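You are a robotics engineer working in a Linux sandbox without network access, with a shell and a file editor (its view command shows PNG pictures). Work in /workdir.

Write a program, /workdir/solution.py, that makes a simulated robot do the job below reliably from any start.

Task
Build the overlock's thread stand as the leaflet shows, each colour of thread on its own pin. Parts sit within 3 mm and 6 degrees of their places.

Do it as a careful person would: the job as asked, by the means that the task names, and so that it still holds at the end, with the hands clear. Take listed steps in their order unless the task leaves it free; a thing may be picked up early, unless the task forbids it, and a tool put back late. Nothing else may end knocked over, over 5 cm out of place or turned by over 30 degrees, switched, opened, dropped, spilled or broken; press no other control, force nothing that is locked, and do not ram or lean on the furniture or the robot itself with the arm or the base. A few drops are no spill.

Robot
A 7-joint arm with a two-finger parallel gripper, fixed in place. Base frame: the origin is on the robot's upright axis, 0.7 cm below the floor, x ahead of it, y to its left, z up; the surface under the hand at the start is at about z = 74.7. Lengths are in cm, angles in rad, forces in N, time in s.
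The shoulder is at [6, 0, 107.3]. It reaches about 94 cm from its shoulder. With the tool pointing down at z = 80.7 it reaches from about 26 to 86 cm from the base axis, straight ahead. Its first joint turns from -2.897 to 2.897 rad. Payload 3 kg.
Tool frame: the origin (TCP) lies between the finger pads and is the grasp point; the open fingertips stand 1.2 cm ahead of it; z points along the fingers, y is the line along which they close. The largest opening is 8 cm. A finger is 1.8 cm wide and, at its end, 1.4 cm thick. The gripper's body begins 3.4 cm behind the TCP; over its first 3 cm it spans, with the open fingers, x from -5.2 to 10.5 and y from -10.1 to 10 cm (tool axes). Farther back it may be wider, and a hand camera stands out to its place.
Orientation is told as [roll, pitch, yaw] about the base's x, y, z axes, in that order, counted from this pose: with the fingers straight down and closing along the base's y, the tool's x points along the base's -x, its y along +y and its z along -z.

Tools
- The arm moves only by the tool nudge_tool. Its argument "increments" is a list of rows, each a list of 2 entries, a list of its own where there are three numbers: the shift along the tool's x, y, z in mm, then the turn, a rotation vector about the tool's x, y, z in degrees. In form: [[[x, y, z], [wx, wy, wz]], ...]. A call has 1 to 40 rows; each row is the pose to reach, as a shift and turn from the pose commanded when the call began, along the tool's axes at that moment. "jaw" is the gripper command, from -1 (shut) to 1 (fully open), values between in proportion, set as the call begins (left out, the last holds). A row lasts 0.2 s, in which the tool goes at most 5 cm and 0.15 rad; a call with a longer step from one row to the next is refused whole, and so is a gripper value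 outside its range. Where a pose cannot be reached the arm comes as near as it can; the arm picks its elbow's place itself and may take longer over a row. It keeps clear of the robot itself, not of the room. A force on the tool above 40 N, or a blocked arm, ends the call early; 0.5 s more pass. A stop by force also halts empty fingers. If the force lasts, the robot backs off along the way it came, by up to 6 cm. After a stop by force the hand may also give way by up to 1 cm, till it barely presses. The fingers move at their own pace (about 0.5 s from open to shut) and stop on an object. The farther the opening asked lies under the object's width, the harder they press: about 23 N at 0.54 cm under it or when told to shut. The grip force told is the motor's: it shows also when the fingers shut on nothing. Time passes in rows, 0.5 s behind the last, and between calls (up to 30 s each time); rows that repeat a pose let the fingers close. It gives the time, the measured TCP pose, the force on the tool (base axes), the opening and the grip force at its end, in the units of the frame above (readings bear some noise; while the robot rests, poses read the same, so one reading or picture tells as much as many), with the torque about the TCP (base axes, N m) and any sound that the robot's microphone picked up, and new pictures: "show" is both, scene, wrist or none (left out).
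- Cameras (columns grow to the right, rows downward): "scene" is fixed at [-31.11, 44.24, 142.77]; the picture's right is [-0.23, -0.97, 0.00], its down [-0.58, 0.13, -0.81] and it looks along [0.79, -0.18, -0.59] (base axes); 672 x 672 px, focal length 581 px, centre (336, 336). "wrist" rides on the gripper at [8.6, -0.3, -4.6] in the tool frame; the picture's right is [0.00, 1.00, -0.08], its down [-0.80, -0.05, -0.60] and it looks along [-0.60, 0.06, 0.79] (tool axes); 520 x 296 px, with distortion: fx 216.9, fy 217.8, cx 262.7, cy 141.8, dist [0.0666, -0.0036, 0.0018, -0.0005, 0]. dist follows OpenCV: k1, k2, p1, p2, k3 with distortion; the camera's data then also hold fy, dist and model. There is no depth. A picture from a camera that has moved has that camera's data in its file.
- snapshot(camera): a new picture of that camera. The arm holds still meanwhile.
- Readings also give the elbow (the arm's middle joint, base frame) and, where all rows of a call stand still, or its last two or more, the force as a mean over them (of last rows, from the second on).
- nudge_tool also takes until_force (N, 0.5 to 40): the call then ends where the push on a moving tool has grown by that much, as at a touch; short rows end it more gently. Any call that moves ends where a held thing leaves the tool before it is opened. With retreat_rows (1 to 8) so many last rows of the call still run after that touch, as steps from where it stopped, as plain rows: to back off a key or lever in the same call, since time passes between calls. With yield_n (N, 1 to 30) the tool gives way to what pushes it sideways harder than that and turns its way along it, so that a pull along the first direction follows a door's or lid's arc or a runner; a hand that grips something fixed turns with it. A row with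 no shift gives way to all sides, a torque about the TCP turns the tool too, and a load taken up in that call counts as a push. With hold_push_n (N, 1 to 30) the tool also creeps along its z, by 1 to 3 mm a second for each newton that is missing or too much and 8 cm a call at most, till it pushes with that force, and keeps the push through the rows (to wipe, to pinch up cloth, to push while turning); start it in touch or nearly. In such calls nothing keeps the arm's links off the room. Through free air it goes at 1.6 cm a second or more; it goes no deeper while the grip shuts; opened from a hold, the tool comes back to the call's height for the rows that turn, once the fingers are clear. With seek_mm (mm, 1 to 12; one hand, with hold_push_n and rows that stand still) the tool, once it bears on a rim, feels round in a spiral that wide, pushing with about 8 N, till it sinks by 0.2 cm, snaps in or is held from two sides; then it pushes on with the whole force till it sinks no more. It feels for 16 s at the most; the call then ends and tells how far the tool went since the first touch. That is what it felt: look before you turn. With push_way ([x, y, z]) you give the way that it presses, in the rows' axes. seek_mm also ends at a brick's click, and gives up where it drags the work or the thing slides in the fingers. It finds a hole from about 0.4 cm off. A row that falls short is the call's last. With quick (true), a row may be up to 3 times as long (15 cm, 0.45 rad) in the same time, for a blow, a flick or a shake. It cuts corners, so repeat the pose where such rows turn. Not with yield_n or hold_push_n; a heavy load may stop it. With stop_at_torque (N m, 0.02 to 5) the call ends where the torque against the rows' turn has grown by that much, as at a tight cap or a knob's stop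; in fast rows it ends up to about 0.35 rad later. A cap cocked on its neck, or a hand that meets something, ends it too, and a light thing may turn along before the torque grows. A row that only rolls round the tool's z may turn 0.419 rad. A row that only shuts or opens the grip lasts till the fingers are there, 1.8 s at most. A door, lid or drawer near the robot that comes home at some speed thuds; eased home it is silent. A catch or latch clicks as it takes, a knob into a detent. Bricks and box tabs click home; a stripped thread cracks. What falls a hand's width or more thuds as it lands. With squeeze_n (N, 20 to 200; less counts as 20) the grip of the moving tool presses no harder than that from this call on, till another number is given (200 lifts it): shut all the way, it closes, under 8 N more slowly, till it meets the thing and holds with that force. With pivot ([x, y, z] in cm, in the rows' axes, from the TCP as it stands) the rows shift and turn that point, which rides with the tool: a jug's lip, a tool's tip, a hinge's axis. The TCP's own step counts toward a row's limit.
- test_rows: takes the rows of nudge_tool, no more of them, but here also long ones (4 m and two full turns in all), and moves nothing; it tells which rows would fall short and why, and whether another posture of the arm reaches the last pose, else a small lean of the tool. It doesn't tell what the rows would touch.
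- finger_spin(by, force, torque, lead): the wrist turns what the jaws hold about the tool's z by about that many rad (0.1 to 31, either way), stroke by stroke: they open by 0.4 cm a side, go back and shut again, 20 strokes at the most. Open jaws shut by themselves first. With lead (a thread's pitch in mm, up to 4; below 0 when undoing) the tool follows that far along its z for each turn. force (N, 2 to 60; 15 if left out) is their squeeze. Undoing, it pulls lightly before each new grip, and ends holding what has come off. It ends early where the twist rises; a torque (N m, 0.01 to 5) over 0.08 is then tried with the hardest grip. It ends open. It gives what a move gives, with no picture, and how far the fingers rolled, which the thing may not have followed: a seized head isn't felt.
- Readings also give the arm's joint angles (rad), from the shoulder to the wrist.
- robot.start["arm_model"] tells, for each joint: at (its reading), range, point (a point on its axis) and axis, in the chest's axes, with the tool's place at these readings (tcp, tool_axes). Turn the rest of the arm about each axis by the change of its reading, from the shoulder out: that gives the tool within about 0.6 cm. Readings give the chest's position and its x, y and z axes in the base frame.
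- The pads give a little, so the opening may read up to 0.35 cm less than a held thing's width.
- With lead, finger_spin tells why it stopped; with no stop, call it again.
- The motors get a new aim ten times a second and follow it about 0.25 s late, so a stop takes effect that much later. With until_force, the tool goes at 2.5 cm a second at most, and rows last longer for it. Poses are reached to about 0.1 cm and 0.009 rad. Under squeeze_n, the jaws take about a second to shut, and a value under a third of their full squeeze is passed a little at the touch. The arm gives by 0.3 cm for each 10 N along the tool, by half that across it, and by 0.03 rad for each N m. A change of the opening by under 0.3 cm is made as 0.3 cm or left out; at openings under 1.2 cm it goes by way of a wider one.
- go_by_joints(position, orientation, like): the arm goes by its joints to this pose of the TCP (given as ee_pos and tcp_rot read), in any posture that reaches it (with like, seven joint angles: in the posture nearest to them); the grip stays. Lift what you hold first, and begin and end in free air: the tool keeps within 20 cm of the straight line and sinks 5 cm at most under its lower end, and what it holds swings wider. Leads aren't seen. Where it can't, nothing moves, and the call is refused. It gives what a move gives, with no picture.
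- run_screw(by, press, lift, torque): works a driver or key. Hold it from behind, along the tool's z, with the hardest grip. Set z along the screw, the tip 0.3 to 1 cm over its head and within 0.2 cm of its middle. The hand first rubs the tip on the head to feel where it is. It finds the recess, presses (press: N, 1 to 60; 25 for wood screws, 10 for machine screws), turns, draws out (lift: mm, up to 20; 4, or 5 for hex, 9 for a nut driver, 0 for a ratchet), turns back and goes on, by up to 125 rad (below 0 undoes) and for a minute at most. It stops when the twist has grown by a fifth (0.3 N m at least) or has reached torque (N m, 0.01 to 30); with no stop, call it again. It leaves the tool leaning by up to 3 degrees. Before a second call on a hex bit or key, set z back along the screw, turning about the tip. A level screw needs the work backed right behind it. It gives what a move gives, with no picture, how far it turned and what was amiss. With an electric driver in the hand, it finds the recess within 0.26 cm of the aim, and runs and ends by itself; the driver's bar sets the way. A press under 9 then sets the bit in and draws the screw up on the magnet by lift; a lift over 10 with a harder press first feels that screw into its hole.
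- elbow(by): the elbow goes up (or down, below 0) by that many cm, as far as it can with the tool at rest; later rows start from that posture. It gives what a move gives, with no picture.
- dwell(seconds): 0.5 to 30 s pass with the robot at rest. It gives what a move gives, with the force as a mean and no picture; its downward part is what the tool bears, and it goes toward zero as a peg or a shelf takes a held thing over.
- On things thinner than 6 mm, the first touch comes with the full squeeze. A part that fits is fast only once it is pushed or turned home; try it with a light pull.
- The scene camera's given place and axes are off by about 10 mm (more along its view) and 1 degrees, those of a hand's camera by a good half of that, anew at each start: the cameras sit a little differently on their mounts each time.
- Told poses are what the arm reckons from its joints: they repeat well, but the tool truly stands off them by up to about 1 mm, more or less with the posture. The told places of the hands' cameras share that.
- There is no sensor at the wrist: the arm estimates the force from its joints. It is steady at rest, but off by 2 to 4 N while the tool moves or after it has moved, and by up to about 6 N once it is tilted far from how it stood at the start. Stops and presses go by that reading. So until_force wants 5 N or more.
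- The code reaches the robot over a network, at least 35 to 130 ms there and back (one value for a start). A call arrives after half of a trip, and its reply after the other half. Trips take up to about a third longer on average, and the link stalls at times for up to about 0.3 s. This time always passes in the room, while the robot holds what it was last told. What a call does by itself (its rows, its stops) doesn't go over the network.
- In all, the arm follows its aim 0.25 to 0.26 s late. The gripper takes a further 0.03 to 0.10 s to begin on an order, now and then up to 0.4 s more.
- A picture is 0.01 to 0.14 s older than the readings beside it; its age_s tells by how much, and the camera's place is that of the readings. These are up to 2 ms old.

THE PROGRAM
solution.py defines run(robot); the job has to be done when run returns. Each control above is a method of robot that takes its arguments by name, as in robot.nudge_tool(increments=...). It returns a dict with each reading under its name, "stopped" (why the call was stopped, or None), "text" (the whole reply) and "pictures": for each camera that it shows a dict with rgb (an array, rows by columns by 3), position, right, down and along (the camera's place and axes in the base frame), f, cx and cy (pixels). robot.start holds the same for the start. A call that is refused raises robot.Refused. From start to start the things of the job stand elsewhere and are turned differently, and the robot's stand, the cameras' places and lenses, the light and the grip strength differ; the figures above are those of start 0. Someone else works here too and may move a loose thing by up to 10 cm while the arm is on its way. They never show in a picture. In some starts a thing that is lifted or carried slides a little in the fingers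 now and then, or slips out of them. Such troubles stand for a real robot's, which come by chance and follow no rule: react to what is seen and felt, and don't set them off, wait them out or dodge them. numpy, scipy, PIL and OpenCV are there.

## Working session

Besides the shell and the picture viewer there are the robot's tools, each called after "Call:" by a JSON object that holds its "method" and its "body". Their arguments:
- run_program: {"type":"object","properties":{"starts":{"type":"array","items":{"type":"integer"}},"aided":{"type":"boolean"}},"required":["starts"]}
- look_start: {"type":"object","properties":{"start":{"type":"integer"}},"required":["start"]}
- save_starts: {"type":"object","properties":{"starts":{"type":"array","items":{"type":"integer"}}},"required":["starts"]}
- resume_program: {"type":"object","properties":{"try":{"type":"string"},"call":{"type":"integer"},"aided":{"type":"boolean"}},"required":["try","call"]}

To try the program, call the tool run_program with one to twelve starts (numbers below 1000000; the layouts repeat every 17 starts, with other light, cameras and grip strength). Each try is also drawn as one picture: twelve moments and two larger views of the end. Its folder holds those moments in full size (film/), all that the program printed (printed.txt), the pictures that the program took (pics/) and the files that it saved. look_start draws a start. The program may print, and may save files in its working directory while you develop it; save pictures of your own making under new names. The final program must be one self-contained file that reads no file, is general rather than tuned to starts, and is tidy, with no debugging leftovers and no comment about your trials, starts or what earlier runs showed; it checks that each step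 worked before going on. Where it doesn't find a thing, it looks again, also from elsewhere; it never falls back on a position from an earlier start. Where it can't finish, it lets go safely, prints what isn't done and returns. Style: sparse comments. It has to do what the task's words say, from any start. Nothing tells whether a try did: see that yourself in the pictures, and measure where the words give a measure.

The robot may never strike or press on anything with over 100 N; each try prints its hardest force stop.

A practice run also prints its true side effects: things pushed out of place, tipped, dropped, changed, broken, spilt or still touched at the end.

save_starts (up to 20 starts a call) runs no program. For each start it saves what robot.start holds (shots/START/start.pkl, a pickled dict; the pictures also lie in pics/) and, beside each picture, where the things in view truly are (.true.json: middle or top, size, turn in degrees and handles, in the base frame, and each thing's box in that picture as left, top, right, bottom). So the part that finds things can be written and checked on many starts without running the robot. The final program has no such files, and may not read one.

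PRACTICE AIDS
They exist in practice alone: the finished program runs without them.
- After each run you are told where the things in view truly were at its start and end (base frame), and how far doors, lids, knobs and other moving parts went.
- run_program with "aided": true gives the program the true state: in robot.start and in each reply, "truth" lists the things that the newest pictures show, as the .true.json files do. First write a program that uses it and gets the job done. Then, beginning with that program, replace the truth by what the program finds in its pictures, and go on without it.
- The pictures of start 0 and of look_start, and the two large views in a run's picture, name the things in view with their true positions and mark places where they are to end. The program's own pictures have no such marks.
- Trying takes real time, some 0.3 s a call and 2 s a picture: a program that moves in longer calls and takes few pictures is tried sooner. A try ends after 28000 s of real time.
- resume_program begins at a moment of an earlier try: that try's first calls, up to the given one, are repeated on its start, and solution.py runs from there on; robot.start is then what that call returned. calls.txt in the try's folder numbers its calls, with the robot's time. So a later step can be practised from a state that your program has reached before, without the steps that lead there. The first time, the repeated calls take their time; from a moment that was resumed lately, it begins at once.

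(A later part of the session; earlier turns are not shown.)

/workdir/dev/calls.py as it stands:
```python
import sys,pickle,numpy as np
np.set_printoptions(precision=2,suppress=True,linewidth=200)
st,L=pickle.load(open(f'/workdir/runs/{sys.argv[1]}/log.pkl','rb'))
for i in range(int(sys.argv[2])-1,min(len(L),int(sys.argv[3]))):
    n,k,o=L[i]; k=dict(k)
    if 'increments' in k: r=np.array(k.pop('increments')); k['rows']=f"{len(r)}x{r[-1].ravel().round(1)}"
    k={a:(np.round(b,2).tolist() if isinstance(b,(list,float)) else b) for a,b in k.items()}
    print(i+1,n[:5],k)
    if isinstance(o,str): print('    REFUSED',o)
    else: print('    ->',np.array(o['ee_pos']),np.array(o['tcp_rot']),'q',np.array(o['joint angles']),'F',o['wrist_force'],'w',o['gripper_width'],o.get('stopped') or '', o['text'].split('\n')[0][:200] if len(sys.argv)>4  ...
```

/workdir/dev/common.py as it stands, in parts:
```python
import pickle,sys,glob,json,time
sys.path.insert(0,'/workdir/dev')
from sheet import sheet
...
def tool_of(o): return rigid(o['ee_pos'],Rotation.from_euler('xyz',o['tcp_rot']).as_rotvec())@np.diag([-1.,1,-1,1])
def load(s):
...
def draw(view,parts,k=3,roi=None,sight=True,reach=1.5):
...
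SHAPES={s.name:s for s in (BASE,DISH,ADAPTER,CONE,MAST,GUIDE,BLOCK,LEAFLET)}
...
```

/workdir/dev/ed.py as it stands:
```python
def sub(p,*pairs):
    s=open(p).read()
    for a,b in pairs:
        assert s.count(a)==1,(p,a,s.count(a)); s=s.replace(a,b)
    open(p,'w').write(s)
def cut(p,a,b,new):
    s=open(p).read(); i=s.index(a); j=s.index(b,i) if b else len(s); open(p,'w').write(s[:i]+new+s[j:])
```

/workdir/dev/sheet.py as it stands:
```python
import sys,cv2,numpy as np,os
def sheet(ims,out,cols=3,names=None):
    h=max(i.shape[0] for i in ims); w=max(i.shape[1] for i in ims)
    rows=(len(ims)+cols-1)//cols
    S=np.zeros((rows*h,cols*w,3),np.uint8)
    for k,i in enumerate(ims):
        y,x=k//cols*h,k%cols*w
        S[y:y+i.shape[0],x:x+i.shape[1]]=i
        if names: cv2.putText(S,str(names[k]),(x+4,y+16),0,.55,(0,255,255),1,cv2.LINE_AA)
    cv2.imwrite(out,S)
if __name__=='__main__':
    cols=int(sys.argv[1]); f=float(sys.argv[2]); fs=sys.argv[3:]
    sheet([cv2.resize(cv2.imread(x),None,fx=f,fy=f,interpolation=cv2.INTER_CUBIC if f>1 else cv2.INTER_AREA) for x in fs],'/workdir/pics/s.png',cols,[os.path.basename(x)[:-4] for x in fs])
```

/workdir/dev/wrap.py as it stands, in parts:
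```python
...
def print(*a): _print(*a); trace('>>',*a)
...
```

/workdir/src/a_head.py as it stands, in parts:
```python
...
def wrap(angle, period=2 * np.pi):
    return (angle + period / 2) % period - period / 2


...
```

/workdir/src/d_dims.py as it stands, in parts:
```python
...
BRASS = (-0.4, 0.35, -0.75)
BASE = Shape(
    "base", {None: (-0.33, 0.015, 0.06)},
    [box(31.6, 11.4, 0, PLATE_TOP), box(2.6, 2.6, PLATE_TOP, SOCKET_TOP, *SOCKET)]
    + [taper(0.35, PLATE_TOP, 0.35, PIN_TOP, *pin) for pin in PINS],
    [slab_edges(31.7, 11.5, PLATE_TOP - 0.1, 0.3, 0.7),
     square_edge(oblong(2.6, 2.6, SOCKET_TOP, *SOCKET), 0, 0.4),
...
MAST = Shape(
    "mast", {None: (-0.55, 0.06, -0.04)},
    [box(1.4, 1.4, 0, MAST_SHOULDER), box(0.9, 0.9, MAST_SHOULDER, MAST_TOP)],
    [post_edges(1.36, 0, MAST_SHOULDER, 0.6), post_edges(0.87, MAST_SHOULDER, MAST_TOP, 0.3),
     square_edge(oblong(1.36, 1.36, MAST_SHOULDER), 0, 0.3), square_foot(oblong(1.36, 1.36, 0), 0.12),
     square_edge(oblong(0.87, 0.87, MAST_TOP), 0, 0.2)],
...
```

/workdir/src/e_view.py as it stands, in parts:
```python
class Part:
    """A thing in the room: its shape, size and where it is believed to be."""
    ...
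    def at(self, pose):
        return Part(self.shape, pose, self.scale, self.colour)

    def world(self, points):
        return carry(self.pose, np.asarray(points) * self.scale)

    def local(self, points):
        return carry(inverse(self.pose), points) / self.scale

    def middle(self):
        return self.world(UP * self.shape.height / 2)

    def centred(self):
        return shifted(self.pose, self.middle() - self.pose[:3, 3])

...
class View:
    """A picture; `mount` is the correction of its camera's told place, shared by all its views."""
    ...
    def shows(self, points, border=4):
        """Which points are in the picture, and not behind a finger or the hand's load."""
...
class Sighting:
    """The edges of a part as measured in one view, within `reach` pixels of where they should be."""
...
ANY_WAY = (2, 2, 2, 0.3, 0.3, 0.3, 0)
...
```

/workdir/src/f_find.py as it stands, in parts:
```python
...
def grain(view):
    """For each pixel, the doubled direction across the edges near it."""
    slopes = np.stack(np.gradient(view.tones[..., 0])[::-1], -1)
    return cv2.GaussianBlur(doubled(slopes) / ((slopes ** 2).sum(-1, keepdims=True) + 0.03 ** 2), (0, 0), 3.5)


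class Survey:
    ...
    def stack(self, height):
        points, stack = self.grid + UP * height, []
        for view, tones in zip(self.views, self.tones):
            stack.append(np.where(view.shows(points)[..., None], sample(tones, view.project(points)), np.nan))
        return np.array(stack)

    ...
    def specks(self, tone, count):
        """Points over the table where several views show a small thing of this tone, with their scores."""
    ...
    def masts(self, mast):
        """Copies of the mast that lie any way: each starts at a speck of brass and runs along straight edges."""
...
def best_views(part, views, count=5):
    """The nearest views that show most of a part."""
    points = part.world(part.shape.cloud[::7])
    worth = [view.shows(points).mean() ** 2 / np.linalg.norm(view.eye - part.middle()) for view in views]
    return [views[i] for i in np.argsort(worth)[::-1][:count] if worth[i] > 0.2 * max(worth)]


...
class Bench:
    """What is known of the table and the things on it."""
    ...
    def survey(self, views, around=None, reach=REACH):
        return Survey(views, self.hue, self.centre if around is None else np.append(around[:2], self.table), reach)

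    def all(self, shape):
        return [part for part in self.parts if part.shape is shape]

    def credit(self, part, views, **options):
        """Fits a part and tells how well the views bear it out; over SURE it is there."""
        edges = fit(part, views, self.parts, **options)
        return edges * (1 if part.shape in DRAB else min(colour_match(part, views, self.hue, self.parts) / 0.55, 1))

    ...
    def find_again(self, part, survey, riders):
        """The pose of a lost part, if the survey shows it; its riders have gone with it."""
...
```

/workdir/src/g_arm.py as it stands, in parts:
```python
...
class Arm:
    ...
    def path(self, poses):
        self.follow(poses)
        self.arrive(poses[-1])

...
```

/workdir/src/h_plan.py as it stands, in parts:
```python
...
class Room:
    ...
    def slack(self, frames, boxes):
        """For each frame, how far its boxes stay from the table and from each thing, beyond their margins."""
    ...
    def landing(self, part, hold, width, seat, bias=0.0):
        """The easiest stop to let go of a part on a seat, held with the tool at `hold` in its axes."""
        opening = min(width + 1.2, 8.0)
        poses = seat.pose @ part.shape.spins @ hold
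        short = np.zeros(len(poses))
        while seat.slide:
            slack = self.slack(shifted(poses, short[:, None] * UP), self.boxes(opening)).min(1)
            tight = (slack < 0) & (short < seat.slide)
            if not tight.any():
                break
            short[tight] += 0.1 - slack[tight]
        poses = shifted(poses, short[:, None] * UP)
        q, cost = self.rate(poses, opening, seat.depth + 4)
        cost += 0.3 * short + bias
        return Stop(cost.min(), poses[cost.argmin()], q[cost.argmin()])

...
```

```bash
cd /workdir && for s in 34 35 36 26 28 33; do echo "== $s"; grep -E "STOP|>>|REFUS|found.*err|grip.*tilt -?[1-9]|grip mast|grip guide|down mast" runs/017_start$s/log.txt | grep -v "is not where\|has slipped\|leaflet shows" | sed 's/the commanded pose.*//; s/.size.: \[[^]]*\], //' | cut -c1-150 ; done
```

```text
== 34
68 >> Trying again, as the grip on the dish failed.
77 found dish [40.42 30.22 74.61] 0.73 0.72  | err [ 0.02  0.02 -0.12] tilt 0.0/0
203 grip adapter -0.01 3.2 tilt 12
287 >> DROP adapter 0.44
297 found adapter [65.73 37.97 75.92] 0.91 0.75 lying | err [ 0.09 -0.05 -0.11] tilt 94.0/94
310 found adapter [65.73 37.96 75.92] 0.78 0.78 lying | err [ 0.1  -0.05 -0.11] tilt 94.0/94
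310 >> UNREACHABLE
310 >> SKIP adapter [{'name': 'cone adapter', 'centre': [64.5, 39.5, 75.9], 'yaw': -142.0, 'tilt': 94, 'foot_top_z': [74.2, 77.6]}]
345 >> DROP white cone 0.95
355 found white cone [50.77 22.14 76.95] 0.51 0.45 lying | err [-0.66  0.27 -0.06] tilt 94.0/94
363 found white cone [51.36 21.58 76.95] 0.58 0.44 lying | err [ 0.05 -0.09 -0.06] tilt 94.0/94
371 grip red cone -0.01 1.7 tilt 12
376 >> DROP red cone 0.82
386 found red cone [75.44  8.7  78.48] 0.38 0.49 lying | err [ 0.42 -0.13 -0.53] tilt 87.5/41
457 >> SKIP red cone [{'name': 'overlock cone', 'centre': [71.8, 11.9, 79.2], 'yaw': -134.0, 'tilt': 41, 'foot_top_z': [74.0, 84.5]}, {'name': 'overlo
465 grip yellow cone -0.0 2.5 tilt -12
471 >> DROP yellow cone 0.95
538 >> SKIP yellow cone [{'name': 'overlock cone', 'centre': [71.8, 11.9, 79.2], 'yaw': -134.0, 'tilt': 41, 'foot_top_z': [74.0, 84.5]}, {'name': 'ove
546 grip white cone -0.02 6.2 tilt 26
566 grip white cone -0.05 8.1 tilt -8
594 grip mast -0.04 0.1 tilt 0
599 >> DROP mast 0.8
609 found mast [68.38 26.31 75.9 ] 0.4 0.47  | err [ 0.48  0.05 -0.09] tilt 3.0/0 yaw -0.9
617 found mast [67.4  26.05 75.86] 0.54 0.61  | err [ 0.01 -0.06 -0.12] tilt 0.1/0 yaw -0.1
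624 grip mast -0.0 0.1 tilt 0
629 >> DROP mast 0.3
639 found mast [66.83 26.93 75.88] 0.58 0.48  | err [ 0.05 -0.07 -0.1 ] tilt 0.1/0 yaw 0.3
645 grip mast -0.0 0.1 tilt 0
650 >> DROP mast 0.43
665 found mast [74.99  6.12 86.63] 0.35 0.32 lying | err [  3.09 -19.9    5.19] tilt 127.5/90 yaw 44.2
674 found mast [76.62 30.98 75.27] 0.54 0.38 lying | err [ 0.01 -0.12 -0.05] tilt 89.5/90 yaw 0.2
681 grip mast -0.07 11.7 tilt 3
690 down mast 0.0 [0.02 0.   0.06] 0.003 [-0.2 -1.8 -2.9]
703 grip mast -0.06 10.4 tilt -4
719 down mast 0 [-0.01 -0.05  0.03] 0.002 [ 0.  -0.6  0.4]
732 grip guide arm -0.02 4.8 tilt -12
737 >> DROP guide arm 0.3
747 found guide arm [58.89 24.84 75.93] 0.69 0.65  | err [ 0.09  0.02 -0.1 ] tilt 12.4/13 yaw 0.2
759 found guide arm [58.88 24.81 75.97] 0.68 0.63  | err [ 0.07 -0.   -0.08] tilt 12.6/13 yaw 0.2
767 grip guide arm -0.06 5.8 tilt -13
787 grip guide arm -0.02 1.9 tilt 0
812 >> Stopped, as not everything has stayed in its place. Not done: cones.
== 35
237 grip adapter -0.07 3.9 tilt 12
266 grip yellow cone -0.01 9.0 tilt 45
271 >> DROP yellow cone 0.58
311 found yellow cone [49.47 67.76 79.33] 0.4 0.48 lying | err [-0.39  0.05  0.45] tilt 81.9/77
344 >> SKIP yellow cone [{'name': 'overlock cone', 'centre': [51.2, 62.8, 79.6], 'yaw': -177.0, 'tilt': 77, 'foot_top_z': [74.9, 84.3]}]
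479 >> DROP red cone 0.4
489 found red cone [64.01 41.58 74.84] 0.87 0.58  | err [ 0.01 -0.02 -0.02] tilt 0.0/0
502 >> DROP red cone 0.59
517 found red cone [57.13 43.34 77.5 ] 0.75 0.5 lying | err [ 0.05 -0.08 -0.05] tilt 93.9/94
526 found red cone [48.28 48.12 77.54] 0.41 0.58 lying | err [ 0.18 -0.16 -0.02] tilt 94.0/94
526 >> UNREACHABLE
526 >> SKIP red cone [{'name': 'overlock cone', 'centre': [51.8, 66.5, 78.7], 'yaw': 178.0, 'tilt': 93, 'foot_top_z': [74.8, 82.6]}, {'name': 'overloc
534 grip mast -0.0 1.0 tilt -20
539 >> DROP mast 0.64
580 found mast [68.08  7.62 75.73] 0.33 0.45 lying | err [ 24.5  -32.79  -2.01] tilt 91.2/94 yaw 39.6
613 >> Stopped, as the mast is nowhere to be seen. Not done: mast, guide arm.
== 36
69 >> DROP dish 0.61
79 found dish [68.82  6.44 73.91] 0.82 0.78  | err [-0.08 -0.06 -0.  ] tilt 0.0/0
88 >> Trying again, as the grip on the dish failed.
97 found dish [ 53.3  -20.34  73.91] 0.79 0.79  | err [ 0.   -0.04 -0.  ] tilt 0.0/0
225 >> DROP adapter 0.35
235 found adapter [75.79 12.13 73.91] 0.86 0.75  | err [-0.01  0.03 -0.03] tilt 0.0/0
289 grip mast -0.03 0.1 tilt 0
295 down mast 0 [ 0.01 -0.02 -0.09] 0.004 [-0.6  0.8  0.9]
308 grip adapter -0.02 4.4 tilt -20
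334 >> DROP white cone 0.91
344 found white cone [ 79.45 -33.31  76.36] 0.86 0.43 lying | err [-0.01 -0.01  0.03] tilt 94.0/94
352 found white cone [ 79.45 -33.32  76.36] 0.81 0.43 lying | err [-0.01 -0.02  0.03] tilt 94.0/94
385 >> DROP red cone 0.85
451 >> SKIP red cone [{'name': 'overlock cone', 'centre': [65.8, -8.2, 76.0], 'yaw': -134.0, 'tilt': 94, 'foot_top_z': [72.4, 79.7]}, {'name': 'overlo
459 grip yellow cone 0.02 2.1 tilt -20
464 >> DROP yellow cone 0.94
474 found yellow cone [88.59  5.36 76.36] 0.66 0.46 lying | err [0.01 0.03 0.03] tilt 94.0/94
488 found yellow cone [88.62  5.38 76.36] 0.76 0.46 lying | err [0.05 0.04 0.03] tilt 94.0/94
495 grip white cone -0.06 9.4 tilt -8
498 REFUSED go_by_joints it found no way there; nothing moved
517 >> UNREACHABLE
517 >> SKIP yellow cone [{'name': 'overlock cone', 'centre': [88.3, 0.7, 76.0], 'yaw': 177.0, 'tilt': 94, 'foot_top_z': [73.2, 78.9]}, {'name': 'overl
523 grip mast -0.03 0.1 tilt 0
528 >> DROP mast 0.17
568 found mast [ 56.84 -68.32  87.73] 0.38 0.45 lying | err [  -6.87 -100.61    7.12] tilt 125.4/90 yaw -2.2
568 found mast [ 58.89 -64.19  88.79] 0.4 0.44 lying | err [ -7.93 -98.54   9.  ] tilt 120.0/90 yaw -26.6
635 >> Stopped, as the mast is nowhere to be seen. Not done: mast, guide arm.
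== 26
68 >> DROP dish 0.54
78 found dish [52.6  27.28 74.95] 0.68 0.59  | err [-0.09 -0.06 -0.03] tilt 14.2/14
86 found dish [52.61 27.29 74.9 ] 0.76 0.55  | err [-0.07 -0.05 -0.08] tilt 14.0/14
121 >> DROP dish 0.25
131 found dish [54.68 39.99 74.18] 0.79 0.72  | err [-0.12 -0.01  0.02] tilt 0.0/0
141 >> Trying again, as the grip on the dish failed.
150 found dish [58.33 47.12 74.18] 0.76 0.73  | err [-0.07 -0.08  0.02] tilt 0.0/0
204 grip dish -0.05 4.7 tilt 1
273 grip adapter -0.02 4.5 tilt 12
296 grip adapter -0.06 5.0 tilt 12
323 >> DROP yellow cone 0.52
333 found yellow cone [59.3  13.7  76.87] 0.43 0.67 lying | err [ 0.86 -0.38  0.01] tilt 94.0/94
341 found yellow cone [58.32 13.89 76.87] 0.76 0.65 lying | err [-0.08 -0.04  0.01] tilt 94.0/94
349 grip yellow cone -0.04 11.6 tilt -8
379 >> DROP red cone 0.68
389 found red cone [73.98  8.85 74.18] 0.91 0.74  | err [-0.02 -0.05 -0.02] tilt 0.0/0
402 >> DROP red cone 0.52
412 found red cone [70.25 12.12 76.87] 0.66 0.58 lying | err [-0.86 -0.51  0.01] tilt 94.0/94
420 found red cone [71.14 12.63 76.87] 0.81 0.6 lying | err [0.03 0.   0.01] tilt 94.0/94
451 grip white cone -0.01 4.3 tilt 33
475 grip red cone -0.04 6.8 tilt -8
522 grip mast -0.02 0.5 tilt -12
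527 >> DROP mast 0.14
531 >> Trying again, as the arm was held up.
542 found mast [76.15  7.41 74.83] 0.63 0.39 lying | err [-0.11 -0.   -0.13] tilt 89.8/90 yaw 0.3
550 found mast [76.1   7.27 75.01] 0.56 0.59 lying | err [-0.15 -0.14  0.07] tilt 89.7/90 yaw 0.3
558 grip mast -0.02 7.8 tilt -4
561 REFUSED go_by_joints it found no way there; nothing moved
569 down mast 0 [ 0.06  0.08 -0.01] 0.005 [ 0.4  4.6 -0.4]
581 grip mast -0.02 0.1 tilt 0
586 >> DROP mast 0.95
590 >> Trying again, as the arm was held up.
601 found mast [84.52 24.4  74.88] 0.64 0.21 lying | err [ 0.19 -0.51 -0.13] tilt 90.1/90 yaw -0.4
645 found mast [83.73 24.98 75.46] 0.34 0.49 lying | err [-0.39  0.19  0.13] tilt 91.7/90 yaw -1.6
683 >> Stopped, as the mast is nowhere to be seen. Not done: mast, guide arm.
== 28
138 grip dish -0.1 4.1 tilt 12
190 STOP stopped in row 8: the held thing left the tool; 
190 >> Trying again, as the arm was held up.
202 found adapter [36.07 26.73 74.49] 0.94 0.77 lying | err [ 0.09  0.03 -0.06] tilt 94.0/94
210 found adapter [36.06 26.74 74.49] 0.85 0.76 lying | err [ 0.08  0.02 -0.06] tilt 94.0/94
288 grip adapter -0.07 9.1 tilt -8
316 grip adapter -0.07 3.9 tilt -12
321 >> DROP adapter 0.19
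331 found adapter [24.64 50.05 74.49] 0.84 0.69 lying | err [-0.01  0.06 -0.06] tilt 94.0/94
339 found adapter [24.64 50.03 74.49] 0.87 0.73 lying | err [-0.02  0.04 -0.06] tilt 94.0/94
341 REFUSED go_by_joints it found no way there; nothing moved
349 grip adapter -0.04 6.5 tilt 42
374 found adapter [ 8.79 51.91 74.49] 0.93 0.74 lying | err [-0.03  0.12 -0.06] tilt 94.0/94
382 found adapter [ 8.8  51.9  74.49] 0.83 0.74 lying | err [-0.01  0.1  -0.06] tilt 94.0/94
389 grip adapter -0.07 5.0 tilt 42
412 found adapter [ 6.37 54.08 74.49] 0.94 0.79 lying | err [-0.09 -0.01 -0.06] tilt 94.0/94
420 found adapter [ 6.37 54.09 74.49] 0.85 0.77 lying | err [-0.08 -0.01 -0.06] tilt 94.0/94
427 grip adapter -0.04 4.8 tilt 42
449 found adapter [ 1.53 53.02 74.58] 0.82 0.45 lying | err [-0.04 -0.01 -0.06] tilt 96.7/94
457 found adapter [ 1.52 53.04 74.49] 0.86 0.73 lying | err [-0.06 -0.   -0.06] tilt 94.0/94
464 grip adapter -0.04 4.9 tilt 42
486 found adapter [-1.78 49.83 74.49] 0.94 0.72 lying | err [-0.04  0.03 -0.06] tilt 94.0/94
494 found adapter [-1.8  49.81 74.49] 0.85 0.75 lying | err [-0.05  0.01 -0.06] tilt 94.0/94
501 grip adapter -0.1 6.1 tilt -8
528 grip adapter -0.07 3.9 tilt -12
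534 >> DROP adapter 0.92
544 found adapter [48.78 48.05 75.52] 0.74 0.39  | err [ 0.05  0.06 -0.02] tilt 0.7/0
550 grip adapter -0.05 5.8 tilt 1
623 STOP stopped in row 6: the held thing left the tool; 
623 >> Trying again, as the arm was held up.
635 found red cone [71.86 -6.01 73.05] 0.93 0.61  | err [ 0.06 -0.01 -0.05] tilt 0.0/0
646 >> DROP red cone 0.55
656 found red cone [61.54 28.72 75.62] 0.78 0.65 lying | err [ 0.29 -0.84 -0.02] tilt 94.0/94
666 found red cone [61.25 29.61 75.62] 0.82 0.69 lying | err [-0.04  0.03 -0.02] tilt 94.0/94
675 grip blue cone -0.0 3.5 tilt 12
698 grip red cone -0.03 4.2 tilt 42
743 grip mast -0.04 0.1 tilt 0
748 >> DROP mast 0.33
758 found mast [61.05 50.6  73.44] 0.59 0.32 lying | err [ 0.11  0.18 -0.35] tilt 90.0/90 yaw 0.1
774 found mast [61.05 50.45 73.72] 0.66 0.56 lying | err [ 0.09  0.01 -0.1 ] tilt 90.1/90 yaw -0.1
774 >> Stopped, as the mast can't be reached. Not done: mast, guide arm.
== 33
138 grip dish -0.05 3.9 tilt -12
166 >> DROP adapter 0.21
176 found adapter [47.79 14.12 74.58] 0.78 0.8 lying | err [-0.02  0.05 -0.07] tilt 94.0/94
184 found adapter [47.79 14.1  74.58] 0.81 0.76 lying | err [-0.02  0.04 -0.07] tilt 94.0/94
242 >> DROP adapter 0.11
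252 found adapter [47.38 59.96 74.58] 0.81 0.74 lying | err [ 0.02  0.03 -0.07] tilt 94.0/94
266 found adapter [47.35 60.   74.58] 0.79 0.8 lying | err [-0.    0.08 -0.07] tilt 94.0/94
274 grip guide arm -0.06 0.8 tilt 0
276 STOP stopped in row 4: the held thing left the tool; 
285 found guide arm [50.55 31.78 73.08] 0.87 0.64  | err [-0.06 -0.06 -0.05] tilt 0.0/0 yaw -0.2
292 grip adapter -0.03 8.1 tilt 42
315 found adapter [19.67 42.36 74.58] 0.94 0.81 lying | err [-0.09  0.02 -0.07] tilt 94.0/94
323 found adapter [19.67 42.35 74.58] 0.84 0.79 lying | err [-0.09  0.   -0.07] tilt 94.0/94
331 grip adapter -0.01 5.1 tilt 42
356 found adapter [19.57 45.93 74.58] 0.92 0.75 lying | err [ 0.02  0.   -0.07] tilt 94.0/94
364 found adapter [19.56 45.96 74.58] 0.8 0.73 lying | err [ 0.03  0.02 -0.07] tilt 94.0/94
371 grip adapter -0.04 4.7 tilt 42
394 found adapter [20.4  46.62 74.58] 0.83 0.76 lying | err [-0.06 -0.01 -0.07] tilt 94.0/94
402 found adapter [20.41 46.6  74.58] 0.8 0.77 lying | err [-0.05 -0.02 -0.07] tilt 94.0/94
409 grip adapter -0.07 6.0 tilt -8
446 >> UNREACHABLE
446 >> SKIP adapter [{'name': 'cone adapter', 'centre': [45.9, 61.5, 74.5], 'yaw': -155.0, 'tilt': 94, 'foot_top_z': [72.5, 76.4]}]
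457 >> DROP blue cone 0.13
467 found blue cone [51.48 13.19 73.08] 0.92 0.7  | err [-0.02 -0.01 -0.02] tilt 0.0/0
523 >> DROP red cone 0.17
527 >> Trying again, as the arm was held up.
540 found red cone [75.77 29.7  73.08] 0.92 0.61  | err [-0.03  0.   -0.02] tilt 0.0/0
572 grip white cone -0.0 3.1 tilt 22
595 grip mast -0.0 0.1 tilt 0
600 >> DROP mast 0.57
610 found mast [57.36 28.59 74.76] 0.37 0.4 lying | err [-18.46  10.34  -7.91] tilt 73.0/0 yaw -5.2
618 found mast [70.14 25.88 74.01] 0.43 0.39 lying | err [ 0.42  0.06 -1.09] tilt 85.5/88 yaw 3.6
618 >> Stopped, as the mast can't be reached. Not done: mast, guide arm.
```

```bash
cd /workdir && python dev/calls.py 017_start14 600 603 | cut -c1-260; python dev/calls.py 017_start14 679 683 | cut -c1-230
```

```text
600 nudge {'show': 'wrist', 'rows': '1x[ 0.  0.  0. -0. -0. -0.]'}
    -> [  1.48  46.17 111.  ] [0.   0.4  1.62] q [ 1.23 -0.03  0.42  1.95  0.02  1.62  0.03] F [-2.4, 1.2, 2.8] w 5.17  
601 go_by {'position': [-18.29, 39.53, 110.97], 'orientation': [-0.0, 0.4, 2.08], 'like': [2.12, -0.02, 0.0, 1.95, 0.01, 1.61, 0.03]}
    REFUSED it found no way there; nothing moved
602 nudge {'until_force': 15, 'rows': '40x[ 15.1 103.5   6.2   5.   -0.  -11.9]'}
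    -> [ -8.76  43.99 110.99] [-0.    0.4   1.85] q [ 1.33 -0.03  0.55  1.95  0.02  1.62  0.03] F [-0.8, 1.0, 2.3] w 5.17  
603 nudge {'until_force': 15, 'rows': '40x[ 15.2 103.9   6.7   5.1   0.  -12.1]'}
    -> [-17.41  40.12 110.99] [0.   0.4  2.06] q [ 1.84 -0.02  0.25  1.95  0.02  1.62  0.03] F [-0.1, 1.3, 0.5] w 5.17  
679 nudge {'show': 'wrist', 'rows': '1x[-0.  0. -0.  0.  0. -0.]'}
    -> [48.35 56.61 93.93] [ 0.    0.79 -1.15] q [0.65 0.56 0.2  1.75 0.97 0.77 1.25] F [-1.5, 0.4, 2.4] w 3.94  
680 nudge {'rows': '5x[-23.3   1.1  24.2   0.3  -0.   -0.2]'}
    -> [49.13 56.1  92.48] [ 0.01  0.79 -1.14] q [0.63 0.59 0.2  1.74 0.98 0.77 1.21] F [-1.7, -14.7, 36.7] w 3.98  
681 nudge {'jaw': -1.0, 'rows': '1x[ 0.  0.  0. -0.  0.  0.]'}
    -> [49.15 56.13 92.46] [ 0.01  0.79 -1.14] q [0.63 0.59 0.2  1.74 0.98 0.77 1.21] F [-1.4, -14.5, 35.7] w 3.97  
682 nudge {'jaw': -1.0, 'rows': '1x[ 0.  0.  0. -0.  0.  0.]'}
    -> [49.17 56.15 92.44] [ 0.01  0.79 -1.14] q [0.63 0.59 0.2  1.74 0.98 0.77 1.21] F [-0.8, -13.8, 35.1] w 3.97  
683 nudge {'rows': '4x[ 71.3   0.8 -70.4  -0.    0.    0. ]'}
    -> [ 48.42  56.82 100.5 ] [ 0.    0.79 -1.14] q [0.64 0.46 0.19 1.73 0.91 0.85 1.35] F [-1.9, 0.6, 2.9] w 3.97  
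```

```bash
cd /workdir
cat > dev/eps.py <<'E'
from common import *
import common,os
NAMES={'base':'thread stand base','dish':'cone dish','adapter':'cone adapter','cone':'overlock cone','mast':'square mast','guide arm':'thread guide arm',"mast's block":'mast block'}
def bench_of(s):
    b=Bench.__new__(Bench); b.hue=s['hue']; b.centre=s['centre'].copy(); b.spots=s['spots']
    P=[Part(SHAPES[n],p.copy(),sc,c) for n,p,sc,c,m,l in s['parts']]
    b.parts=[p for p,x in zip(P,s['parts']) if not x[5]]; b.lost=[p for p,x in zip(P,s['parts']) if x[5]]; b.mounted=[p for p,x in zip(P,s['parts']) if x[4]]
    b.scale=[p for p in P if p.shape is BASE][0].scale; return b
def collect(run):
    st,L=pickle.load(open(f'/workdir/runs/{run}/log.pkl','rb')); S=pickle.load(open(f'/workdir/runs/{run}/states.pkl','rb')); out=[]; cur=None
    for i,s in S.items():
        if s is None or isinstance(L[i-1][2],str) or 'wrist' not in L[i-1][2]['pictures']: continue
        lost=[x for x in s['parts'] if x[5]]
        key=lost and (lost[0][0],lost[0][1].tobytes())
        if not key: cur=None; continue
        if cur is None or cur['key']!=key: cur=dict(key=key,run=run,i=i,s=s,looks=[],start={k:v for k,v in st.items()}); out.append(cur)
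        if len(cur['looks'])<17: cur['looks'].append((i,L[i-1][2]))
    for e in out:
        b=bench_of(e['s']); p=b.lost[0]; T=[]
        for i,o in e['looks']:
            c=[t for t in o['truth'] if t['name']==NAMES[p.shape.name] and min([np.linalg.norm(q.middle()-t['centre']) for q in b.all(p.shape)]+[9])>1.5]
            T.append(min(c,key=lambda t:np.linalg.norm((p.middle()-t['centre'])[:2])) if c else None)
        e['truths']=T
        pickle.dump(e,open(f"/workdir/eps/{run}_{e['i']:04d}.pkl",'wb'))
def episode(f):
    e=pickle.load(open(f if '/' in f else f'/workdir/eps/{f}.pkl','rb')); b=bench_of(e['s']); m=e['s']['mount'].copy()
    views=[View(o['pictures']['wrist'],m,tool_of(o),o['gripper_width']) for i,o in e['looks']]
    T=[t for t in e['truths'][:7] if t] or [t for t in e['truths'] if t] or [None]
    return e,b,b.lost[0],views,T[-1]
if __name__=='__main__':
    os.makedirs('/workdir/eps',exist_ok=True)
    for r in sys.argv[1:]: collect(r)
E
cd dev && python eps.py 016_start20 016_start22 $(cd ../runs; ls -d 017_*) && du -sh ../eps && cat > /tmp/t4.py <<'E'
import sys; sys.path.insert(0,'/workdir/dev')
from eps import *
for f in sorted(glob.glob('/workdir/eps/*.pkl')):
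    e=pickle.load(open(f,'rb')); b=bench_of(e['s']); p=b.lost[0]; T=[t for t in e['truths'] if t]
    if T and (T[-1]['tilt']>3 or p.shape is MAST):
        print(f[13:-4],p,len(e['looks']),'local',b.all(BASE)[0].local(np.array(T[-1]['centre'])).round(0),'tilt',T[-1]['tilt'],'flew',np.linalg.norm((p.middle()-T[-1]['centre'])[:2]).round(0),'moves',[float(np.linalg.norm(np.subtract(t['centre'],T[-1]['centre'])).round(1)) for t in T[:4]])
E
python /tmp/t4.py
```

```text
339M	../eps
016_start20_0332 red cone 3 local [ 55. -11.   2.] tilt 94 flew 4.0 moves [0.0, 0.0, 0.0]
016_start20_0395 mast 17 local [-6.  5.  4.] tilt 102 flew 7.0 moves [0.0, 0.0, 0.0, 0.0]
016_start22_0391 mast 17 local [20. -2.  2.] tilt 86 flew 12.0 moves [0.0, 0.0, 0.0, 0.0]
017_start14_0260 adapter 7 local [-37.  15.   1.] tilt 94 flew 14.0 moves [0.0, 0.0, 0.0, 0.0]
017_start14_0292 adapter 7 local [-7.  4.  3.] tilt 180 flew 4.0 moves [0.0, 0.0, 0.0, 0.0]
017_start14_0343 adapter 7 local [-23.   7.   1.] tilt 94 flew 16.0 moves [0.0, 0.0, 0.0, 0.0]
017_start14_0398 adapter 7 local [22. 19.  1.] tilt 94 flew 5.0 moves [0.0, 0.0, 0.0, 0.0]
017_start14_0558 blue cone 17 local [-10.  -4.  10.] tilt 40 flew 2.0 moves [0.0, 0.0, 0.0, 0.0]
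017_start14_0839 mast 17 local [-12.  20.   2.] tilt 97 flew 19.0 moves [0.0, 0.0, 0.0, 0.0]
017_start26_0074 dish 7 local [-15. -10.   1.] tilt 14 flew 2.0 moves [0.0, 0.0, 0.0, 0.0]
017_start26_0329 yellow cone 7 local [  2. -14.   2.] tilt 94 flew 7.0 moves [0.0, 0.0, 0.0, 0.0]
017_start26_0408 red cone 7 local [  6. -13.   2.] tilt 94 flew 8.0 moves [0.0, 0.0, 0.0, 0.0]
017_start26_0538 mast 7 local [ 24. -11.   1.] tilt 90 flew 10.0 moves [0.0, 0.0, 0.0, 0.0]
017_start26_0597 mast 17 local [-2. 11.  1.] tilt 90 flew 9.0 moves [0.0, 0.0, 0.0, 0.0]
017_start28_0198 adapter 7 local [  5. -24.   1.] tilt 94 flew 3.0 moves [0.0, 0.0, 0.0, 0.0]
017_start28_0327 adapter 7 local [-16. -10.   1.] tilt 94 flew 7.0 moves [0.0, 0.0, 0.0, 0.0]
017_start28_0370 adapter 7 local [-30. -10.   1.] tilt 94 flew 4.0 moves [0.0, 0.0, 0.0, 0.0]
017_start28_0408 adapter 7 local [-35. -11.   1.] tilt 94 flew 3.0 moves [0.0, 0.0, 0.0, 0.0]
017_start28_0445 adapter 7 local [-38. -15.   1.] tilt 94 flew 4.0 moves [0.0, 0.0, 0.0, 0.0]
017_start28_0482 adapter 7 local [-39. -19.   1.] tilt 94 flew 5.0 moves [0.0, 0.0, 0.0, 0.0]
017_start28_0652 red cone 7 local [ 28. -18.   2.] tilt 94 flew 7.0 moves [0.0, 0.0, 0.0, 0.0]
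017_start28_0754 mast 7 local [28.  3.  1.] tilt 90 flew 15.0 moves [0.0, 0.0, 0.0, 0.0]
017_start30_0309 adapter 7 local [ 20. -12.   1.] tilt 94 flew 12.0 moves [0.0, 0.0, 0.0, 0.0]
017_start33_0172 adapter 7 local [  8. -20.   1.] tilt 94 flew 12.0 moves [0.0, 0.0, 0.0, 0.0]
017_start33_0248 adapter 7 local [-26.   5.   1.] tilt 94 flew 13.0 moves [0.0, 0.0, 0.0, 0.0]
017_start33_0311 adapter 7 local [-27. -27.   1.] tilt 94 flew 3.0 moves [0.0, 0.0, 0.0, 0.0]
017_start33_0352 adapter 7 local [-31. -21.   1.] tilt 94 flew 6.0 moves [0.0, 0.0, 0.0, 0.0]
017_start33_0390 adapter 7 local [-28. -23.   1.] tilt 94 flew 4.0 moves [0.0, 0.0, 0.0, 0.0]
017_start33_0606 mast 7 local [3. 2. 3.] tilt 88 flew 10.0 moves [14.4, 14.4, 14.4, 0.0]
017_start34_0293 adapter 7 local [-8. 10.  1.] tilt 94 flew 11.0 moves [0.0, 0.0, 0.0, 0.0]
017_start34_0351 white cone 7 local [ -9. -15.   2.] tilt 94 flew 12.0 moves [0.0, 0.0, 0.0, 0.0]
017_start34_0382 red cone 17 local [19. -5.  5.] tilt 41 flew 2.0 moves [0.0, 0.0, 0.0, 0.0]
017_start34_0605 mast 7 local [ 4.  2. 12.] tilt 0 flew 0.0 moves [0.0, 0.0, 0.0, 0.0]
017_start34_0635 mast 3 local [ 3.  2. 12.] tilt 0 flew 0.0 moves [0.0, 0.0, 0.0]
017_start34_0656 mast 9 local [16.  7.  1.] tilt 90 flew 14.0 moves [0.0, 0.0, 0.0, 0.0]
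017_start34_0743 guide arm 7 local [-1. -8.  2.] tilt 13 flew 2.0 moves [0.0, 0.0, 0.0, 0.0]
017_start35_0277 yellow cone 17 local [-4.  2.  4.] tilt 77 flew 5.0 moves [0.0, 0.0, 0.0, 0.0]
017_start35_0508 red cone 9 local [ 8. -9.  2.] tilt 94 flew 7.0 moves [0.0, 0.0, 0.0, 0.0]
017_start35_0546 mast 17 local [ 5. -7.  2.] tilt 94 flew 14.0 moves [17.3, 17.3, 17.3, 17.3]
017_start36_0340 white cone 7 local [28. -6.  2.] tilt 94 flew 13.0 moves [0.0, 0.0, 0.0, 0.0]
017_start36_0391 red cone 17 local [  0. -13.   2.] tilt 94 flew 11.0 moves [0.0, 0.0, 0.0, 0.0]
017_start36_0470 yellow cone 7 local [-7. 10.  2.] tilt 94 flew 11.0 moves [0.0, 0.0, 0.0, 0.0]
017_start36_0534 mast 17 local [-34.  -8.   1.] tilt 90 flew 13.0 moves [0.0, 0.0, 0.0, 0.0]
017_start36_0576 mast 17 local [-34.  -8.   1.] tilt 90 flew 99.0 moves [0.0, 0.0, 0.0, 0.0]
```

```bash
cd /workdir && cat > dev/epview.py <<'E'
from eps import *
ims=[];names=[]
for f in sys.argv[2:]:
    e,b,p,views,t=episode(f)
    for k in map(int,sys.argv[1].split(',')):
        tt=e['truths'][k] or t
        ims.append(draw(views[k],[],2,(tt['centre'],320))); names.append(f[9:]+f' {k}')
sheet(ims,'/workdir/pics/s.png',6,names)
E
cd dev; python epview.py 0,1,2 017_start14_0558 017_start14_0839 017_start26_0597 017_start33_0606 017_start34_0382 017_start35_0277 017_start35_0546 017_start36_0391 017_start36_0534 017_start35_0508
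```

```text
(no output)
```

View /workdir/pics/s.png

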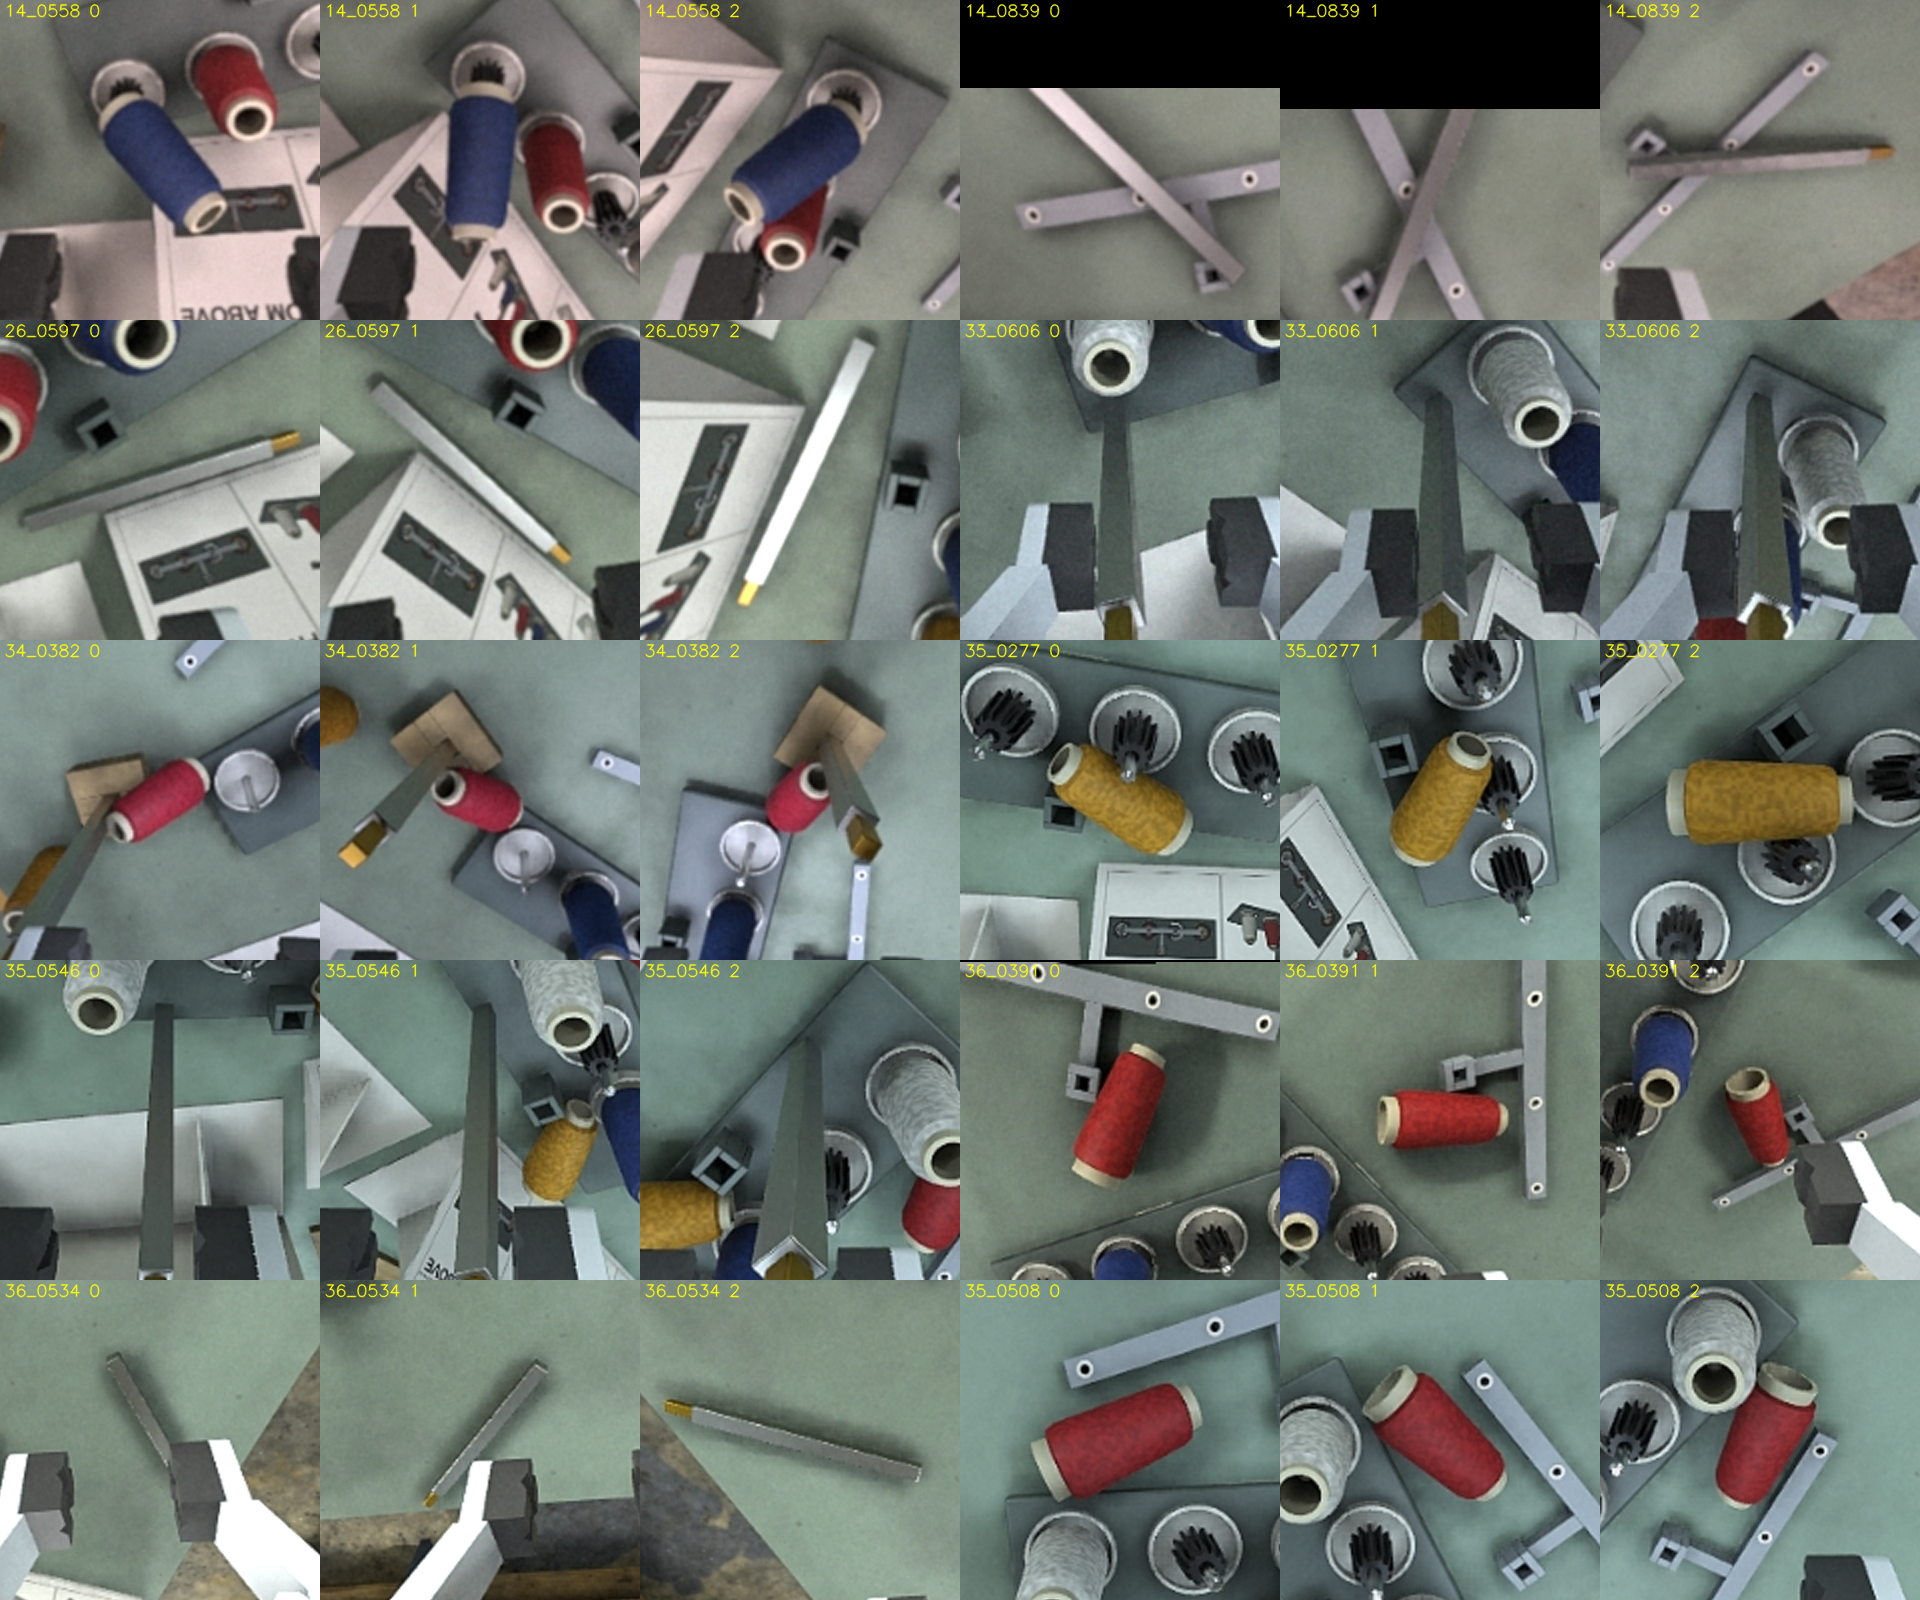

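```bash
cd /workdir && cat > dev/eptest.py <<'E'
from eps import *
fs=[f for f in sorted(glob.glob('/workdir/eps/*.pkl'))]
sel=sys.argv[1]; ns=[int(x) for x in sys.argv[2].split(',')]; quiet=len(sys.argv)>3
last=[None]
def tr(*a,**k): last[0]=a[3:5]
common.trace=tr; bad=tot=0
for f in fs:
    e,b,p,views,t=episode(f)
    if not any(s=='all' or s in f or s==p.shape.name for s in sel.split(',')) or t is None: continue
    out=[]; wrong=0
    for n in ns:
        if n>len(views): continue
        T=[x for x in e['truths'][:n] if x] or [t]
        if np.ptp([x['centre'] for x in T],axis=0).max()>.3 or np.linalg.norm((p.middle()-T[0]['centre'])[:2])>25: continue
        t=T[0]; t0=time.time(); tot+=1
        pose=b.find_again(p,b.survey(views[:n],p.middle(),30),())
        if pose is None: out.append(f'{n}: NONE'); wrong+=1; continue
        err=np.linalg.norm(p.at(pose).world((p.shape.cloud.max(0)+p.shape.cloud.min(0))/2)-t['centre']); dt=np.degrees(np.arccos(np.clip(pose[2,2],-1,1)))-t['tilt']
        w=err>.4 or abs(dt)>5; wrong+=w
        out.append(f"{n}: {'WRONG '*int(w)}{err:.2f} {dt:.1f} c{last[0][0]} s{last[0][1]:.2f} {time.time()-t0:.0f}s")
    bad+=wrong
    if wrong or not quiet: print(f[13:-4].replace('_start',''),p,t['tilt'],' | '.join(out),flush=True)
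print(bad,'of',tot)
E
cat > /tmp/e1.py <<'E'
import sys; sys.path.insert(0,'/workdir/dev')
from ed import *
sub('src/h_plan.py',('''            short[tight] += 0.1 - slack[tight]
''','''            short[tight] = np.minimum(short + 0.1 - slack, seat.slide)[tight]
'''))
E
python /tmp/e1.py; cd dev; python eptest.py mast 3,5,7
```

```text
01620_0395 mast 102 3: 0.08 -0.0 c0.62 s0.37 2s | 5: 0.07 0.1 c0.62 s0.44 4s | 7: 0.07 0.1 c0.62 s0.44 4s
01622_0391 mast 86 3: 0.18 -0.1 c0.56 s0.50 1s | 5: 0.25 -0.3 c0.52 s0.62 4s | 7: 0.25 -0.3 c0.52 s0.62 5s
01714_0839 mast 97 3: NONE | 5: NONE | 7: 0.10 -0.5 c0.55 s0.24 4s
01726_0538 mast 90 3: 0.18 -0.2 c0.62 s0.39 2s | 5: 0.17 -0.1 c0.56 s0.55 2s | 7: 0.16 -0.0 c0.57 s0.59 5s
01726_0597 mast 90 3: WRONG 0.56 0.0 c0.65 s0.21 3s | 5: 0.23 0.8 c0.46 s0.27 4s | 7: 0.18 0.2 c0.6 s0.41 5s
01728_0754 mast 90 3: WRONG 0.44 -0.2 c0.58 s0.32 2s | 5: 0.14 -0.1 c0.65 s0.57 3s | 7: 0.13 0.1 c0.67 s0.57 3s
01733_0606 mast 0 3: WRONG 22.44 75.4 c0.33 s0.40 2s
01734_0605 mast 0 3: 0.13 0.1 c0.58 s0.47 2s | 5: 0.13 0.1 c0.57 s0.58 4s | 7: 0.14 0.1 c0.54 s0.65 5s
01734_0635 mast 0 3: 0.13 0.1 c0.58 s0.48 2s
01734_0656 mast 90 3: NONE | 5: NONE | 7: 0.20 -0.2 c0.61 s0.29 5s
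01735_0546 mast 0 3: NONE
01736_0534 mast 90 3: NONE | 5: NONE | 7: NONE
01736_0576 mast 90 
11 of 30
```

```bash
cd /workdir/dev && cat > /tmp/t5.py <<'E'
import sys; sys.path.insert(0,'/workdir/dev')
from eps import *
for f,ns in (('017_start14_0839',(3,5)),('017_start34_0656',(3,5)),('017_start36_0534',(3,5,7))):
    e,b,p,views,t=episode(f)
    for n in ns:
        S=b.survey(views[:n],p.middle(),30)
        sp=S.specks(BRASS,30)
        print(f,n,len(sp),[(i,round(float(s),2),round(x[2]-b.table,1),[int(v.shows(x[None])[0]) for v in views[:n]]) for i,(s,x) in enumerate(sp) if abs(np.linalg.norm(x-t['centre'])-9.55*p.scale)<1.5], (t['centre']-p.middle()).round(0),t['yaw'])
E
python /tmp/t5.py | sed 's/np.float64//g'
```

```text
017_start14_0839 3 6 [] [  1. -19. -31.] -114.0
017_start14_0839 5 8 [(5, 0.17, (0.5), [0, 0, 1, 1, 1])] [  1. -19. -31.] -114.0
017_start34_0656 3 2 [(1, 0.15, (0.5), [1, 1, 1])] [ 12.  -7. -28.] -171.0
017_start34_0656 5 9 [(7, 0.23, (0.5), [1, 1, 1, 1, 0])] [ 12.  -7. -28.] -171.0
017_start36_0534 3 2 [(0, 0.36, (0.5), [0, 1, 1])] [ 10.   9. -29.] 130.0
017_start36_0534 5 9 [(0, 0.54, (0.5), [0, 1, 1, 1, 1])] [ 10.   9. -29.] 130.0
017_start36_0534 7 9 [(0, 0.54, (0.5), [0, 1, 1, 1, 1, 0, 0])] [ 10.   9. -29.] 130.0
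```

```bash
cd /workdir/dev && cat > /tmp/t6.py <<'E'
import sys; sys.path.insert(0,'/workdir/dev')
from eps import *
e,b,p,views,t=episode('017_start36_0534'); views=views[:3]
S=b.survey(views,p.middle(),30); ims=[]
for s,m in S.masts(p):
    m0=m.middle()-t['centre']
    for slide in (6,3): c=b.credit(m,best_views(m,views),freedom=ANY_WAY,frame=m.centred(),slide=slide)
    print(round(s,2),m0,m.middle()-t['centre'],round(c,2),[round(Sighting(m,v,b.parts).share,2) for v in views],m.world(MAST.cloud)[:,2].min()-b.table)
for v in views:
    g=grain(v); hsv=np.uint8(np.stack([np.arctan2(g[...,1],g[...,0])%(2*np.pi)*90/np.pi,255+0*g[...,0],np.clip(np.hypot(*g.T).T*400,0,255)],-1))
    ims+=[draw(v,[],1),cv2.cvtColor(hsv,cv2.COLOR_HSV2BGR)]
sheet(ims[::2]+ims[1::2],'/workdir/pics/s.png',3)
E
python /tmp/t6.py | sed 's/np.float64//g'
```

```text
0.36 [ 1.133 -0.33   0.083] [ 1.223 -0.096  1.13 ] 0.31 [(0.59), (0.9), (1.0)] -0.49080880954116424
0.36 [-0.293  1.395 -0.384] [0.01  1.003 0.154] 0.32 [(0.53), (0.89), (1.0)] -0.6959809588693986
0.36 [5.467 0.487 6.705] [5.711 1.082 7.769] 0.42 [(0.59), (0.96), (1.0)] 0.8307663779394829
0.2 [ 10.371 -24.848   6.913] [ 15.189 -26.222   3.187] 0.34 [(0.68), (0.63), (0.0)] -2.002221779428396
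0.2 [ 11.053 -25.486   7.284] [ 15.102 -30.286   4.417] 0.31 [(0.74), (0.32), (0.0)] -2.082895417512333
0.2 [ 10.227 -23.71    7.284] [ 10.988 -24.963   6.913] 0.38 [(0.9), (0.89), (0.0)] 0.464485159530895
```

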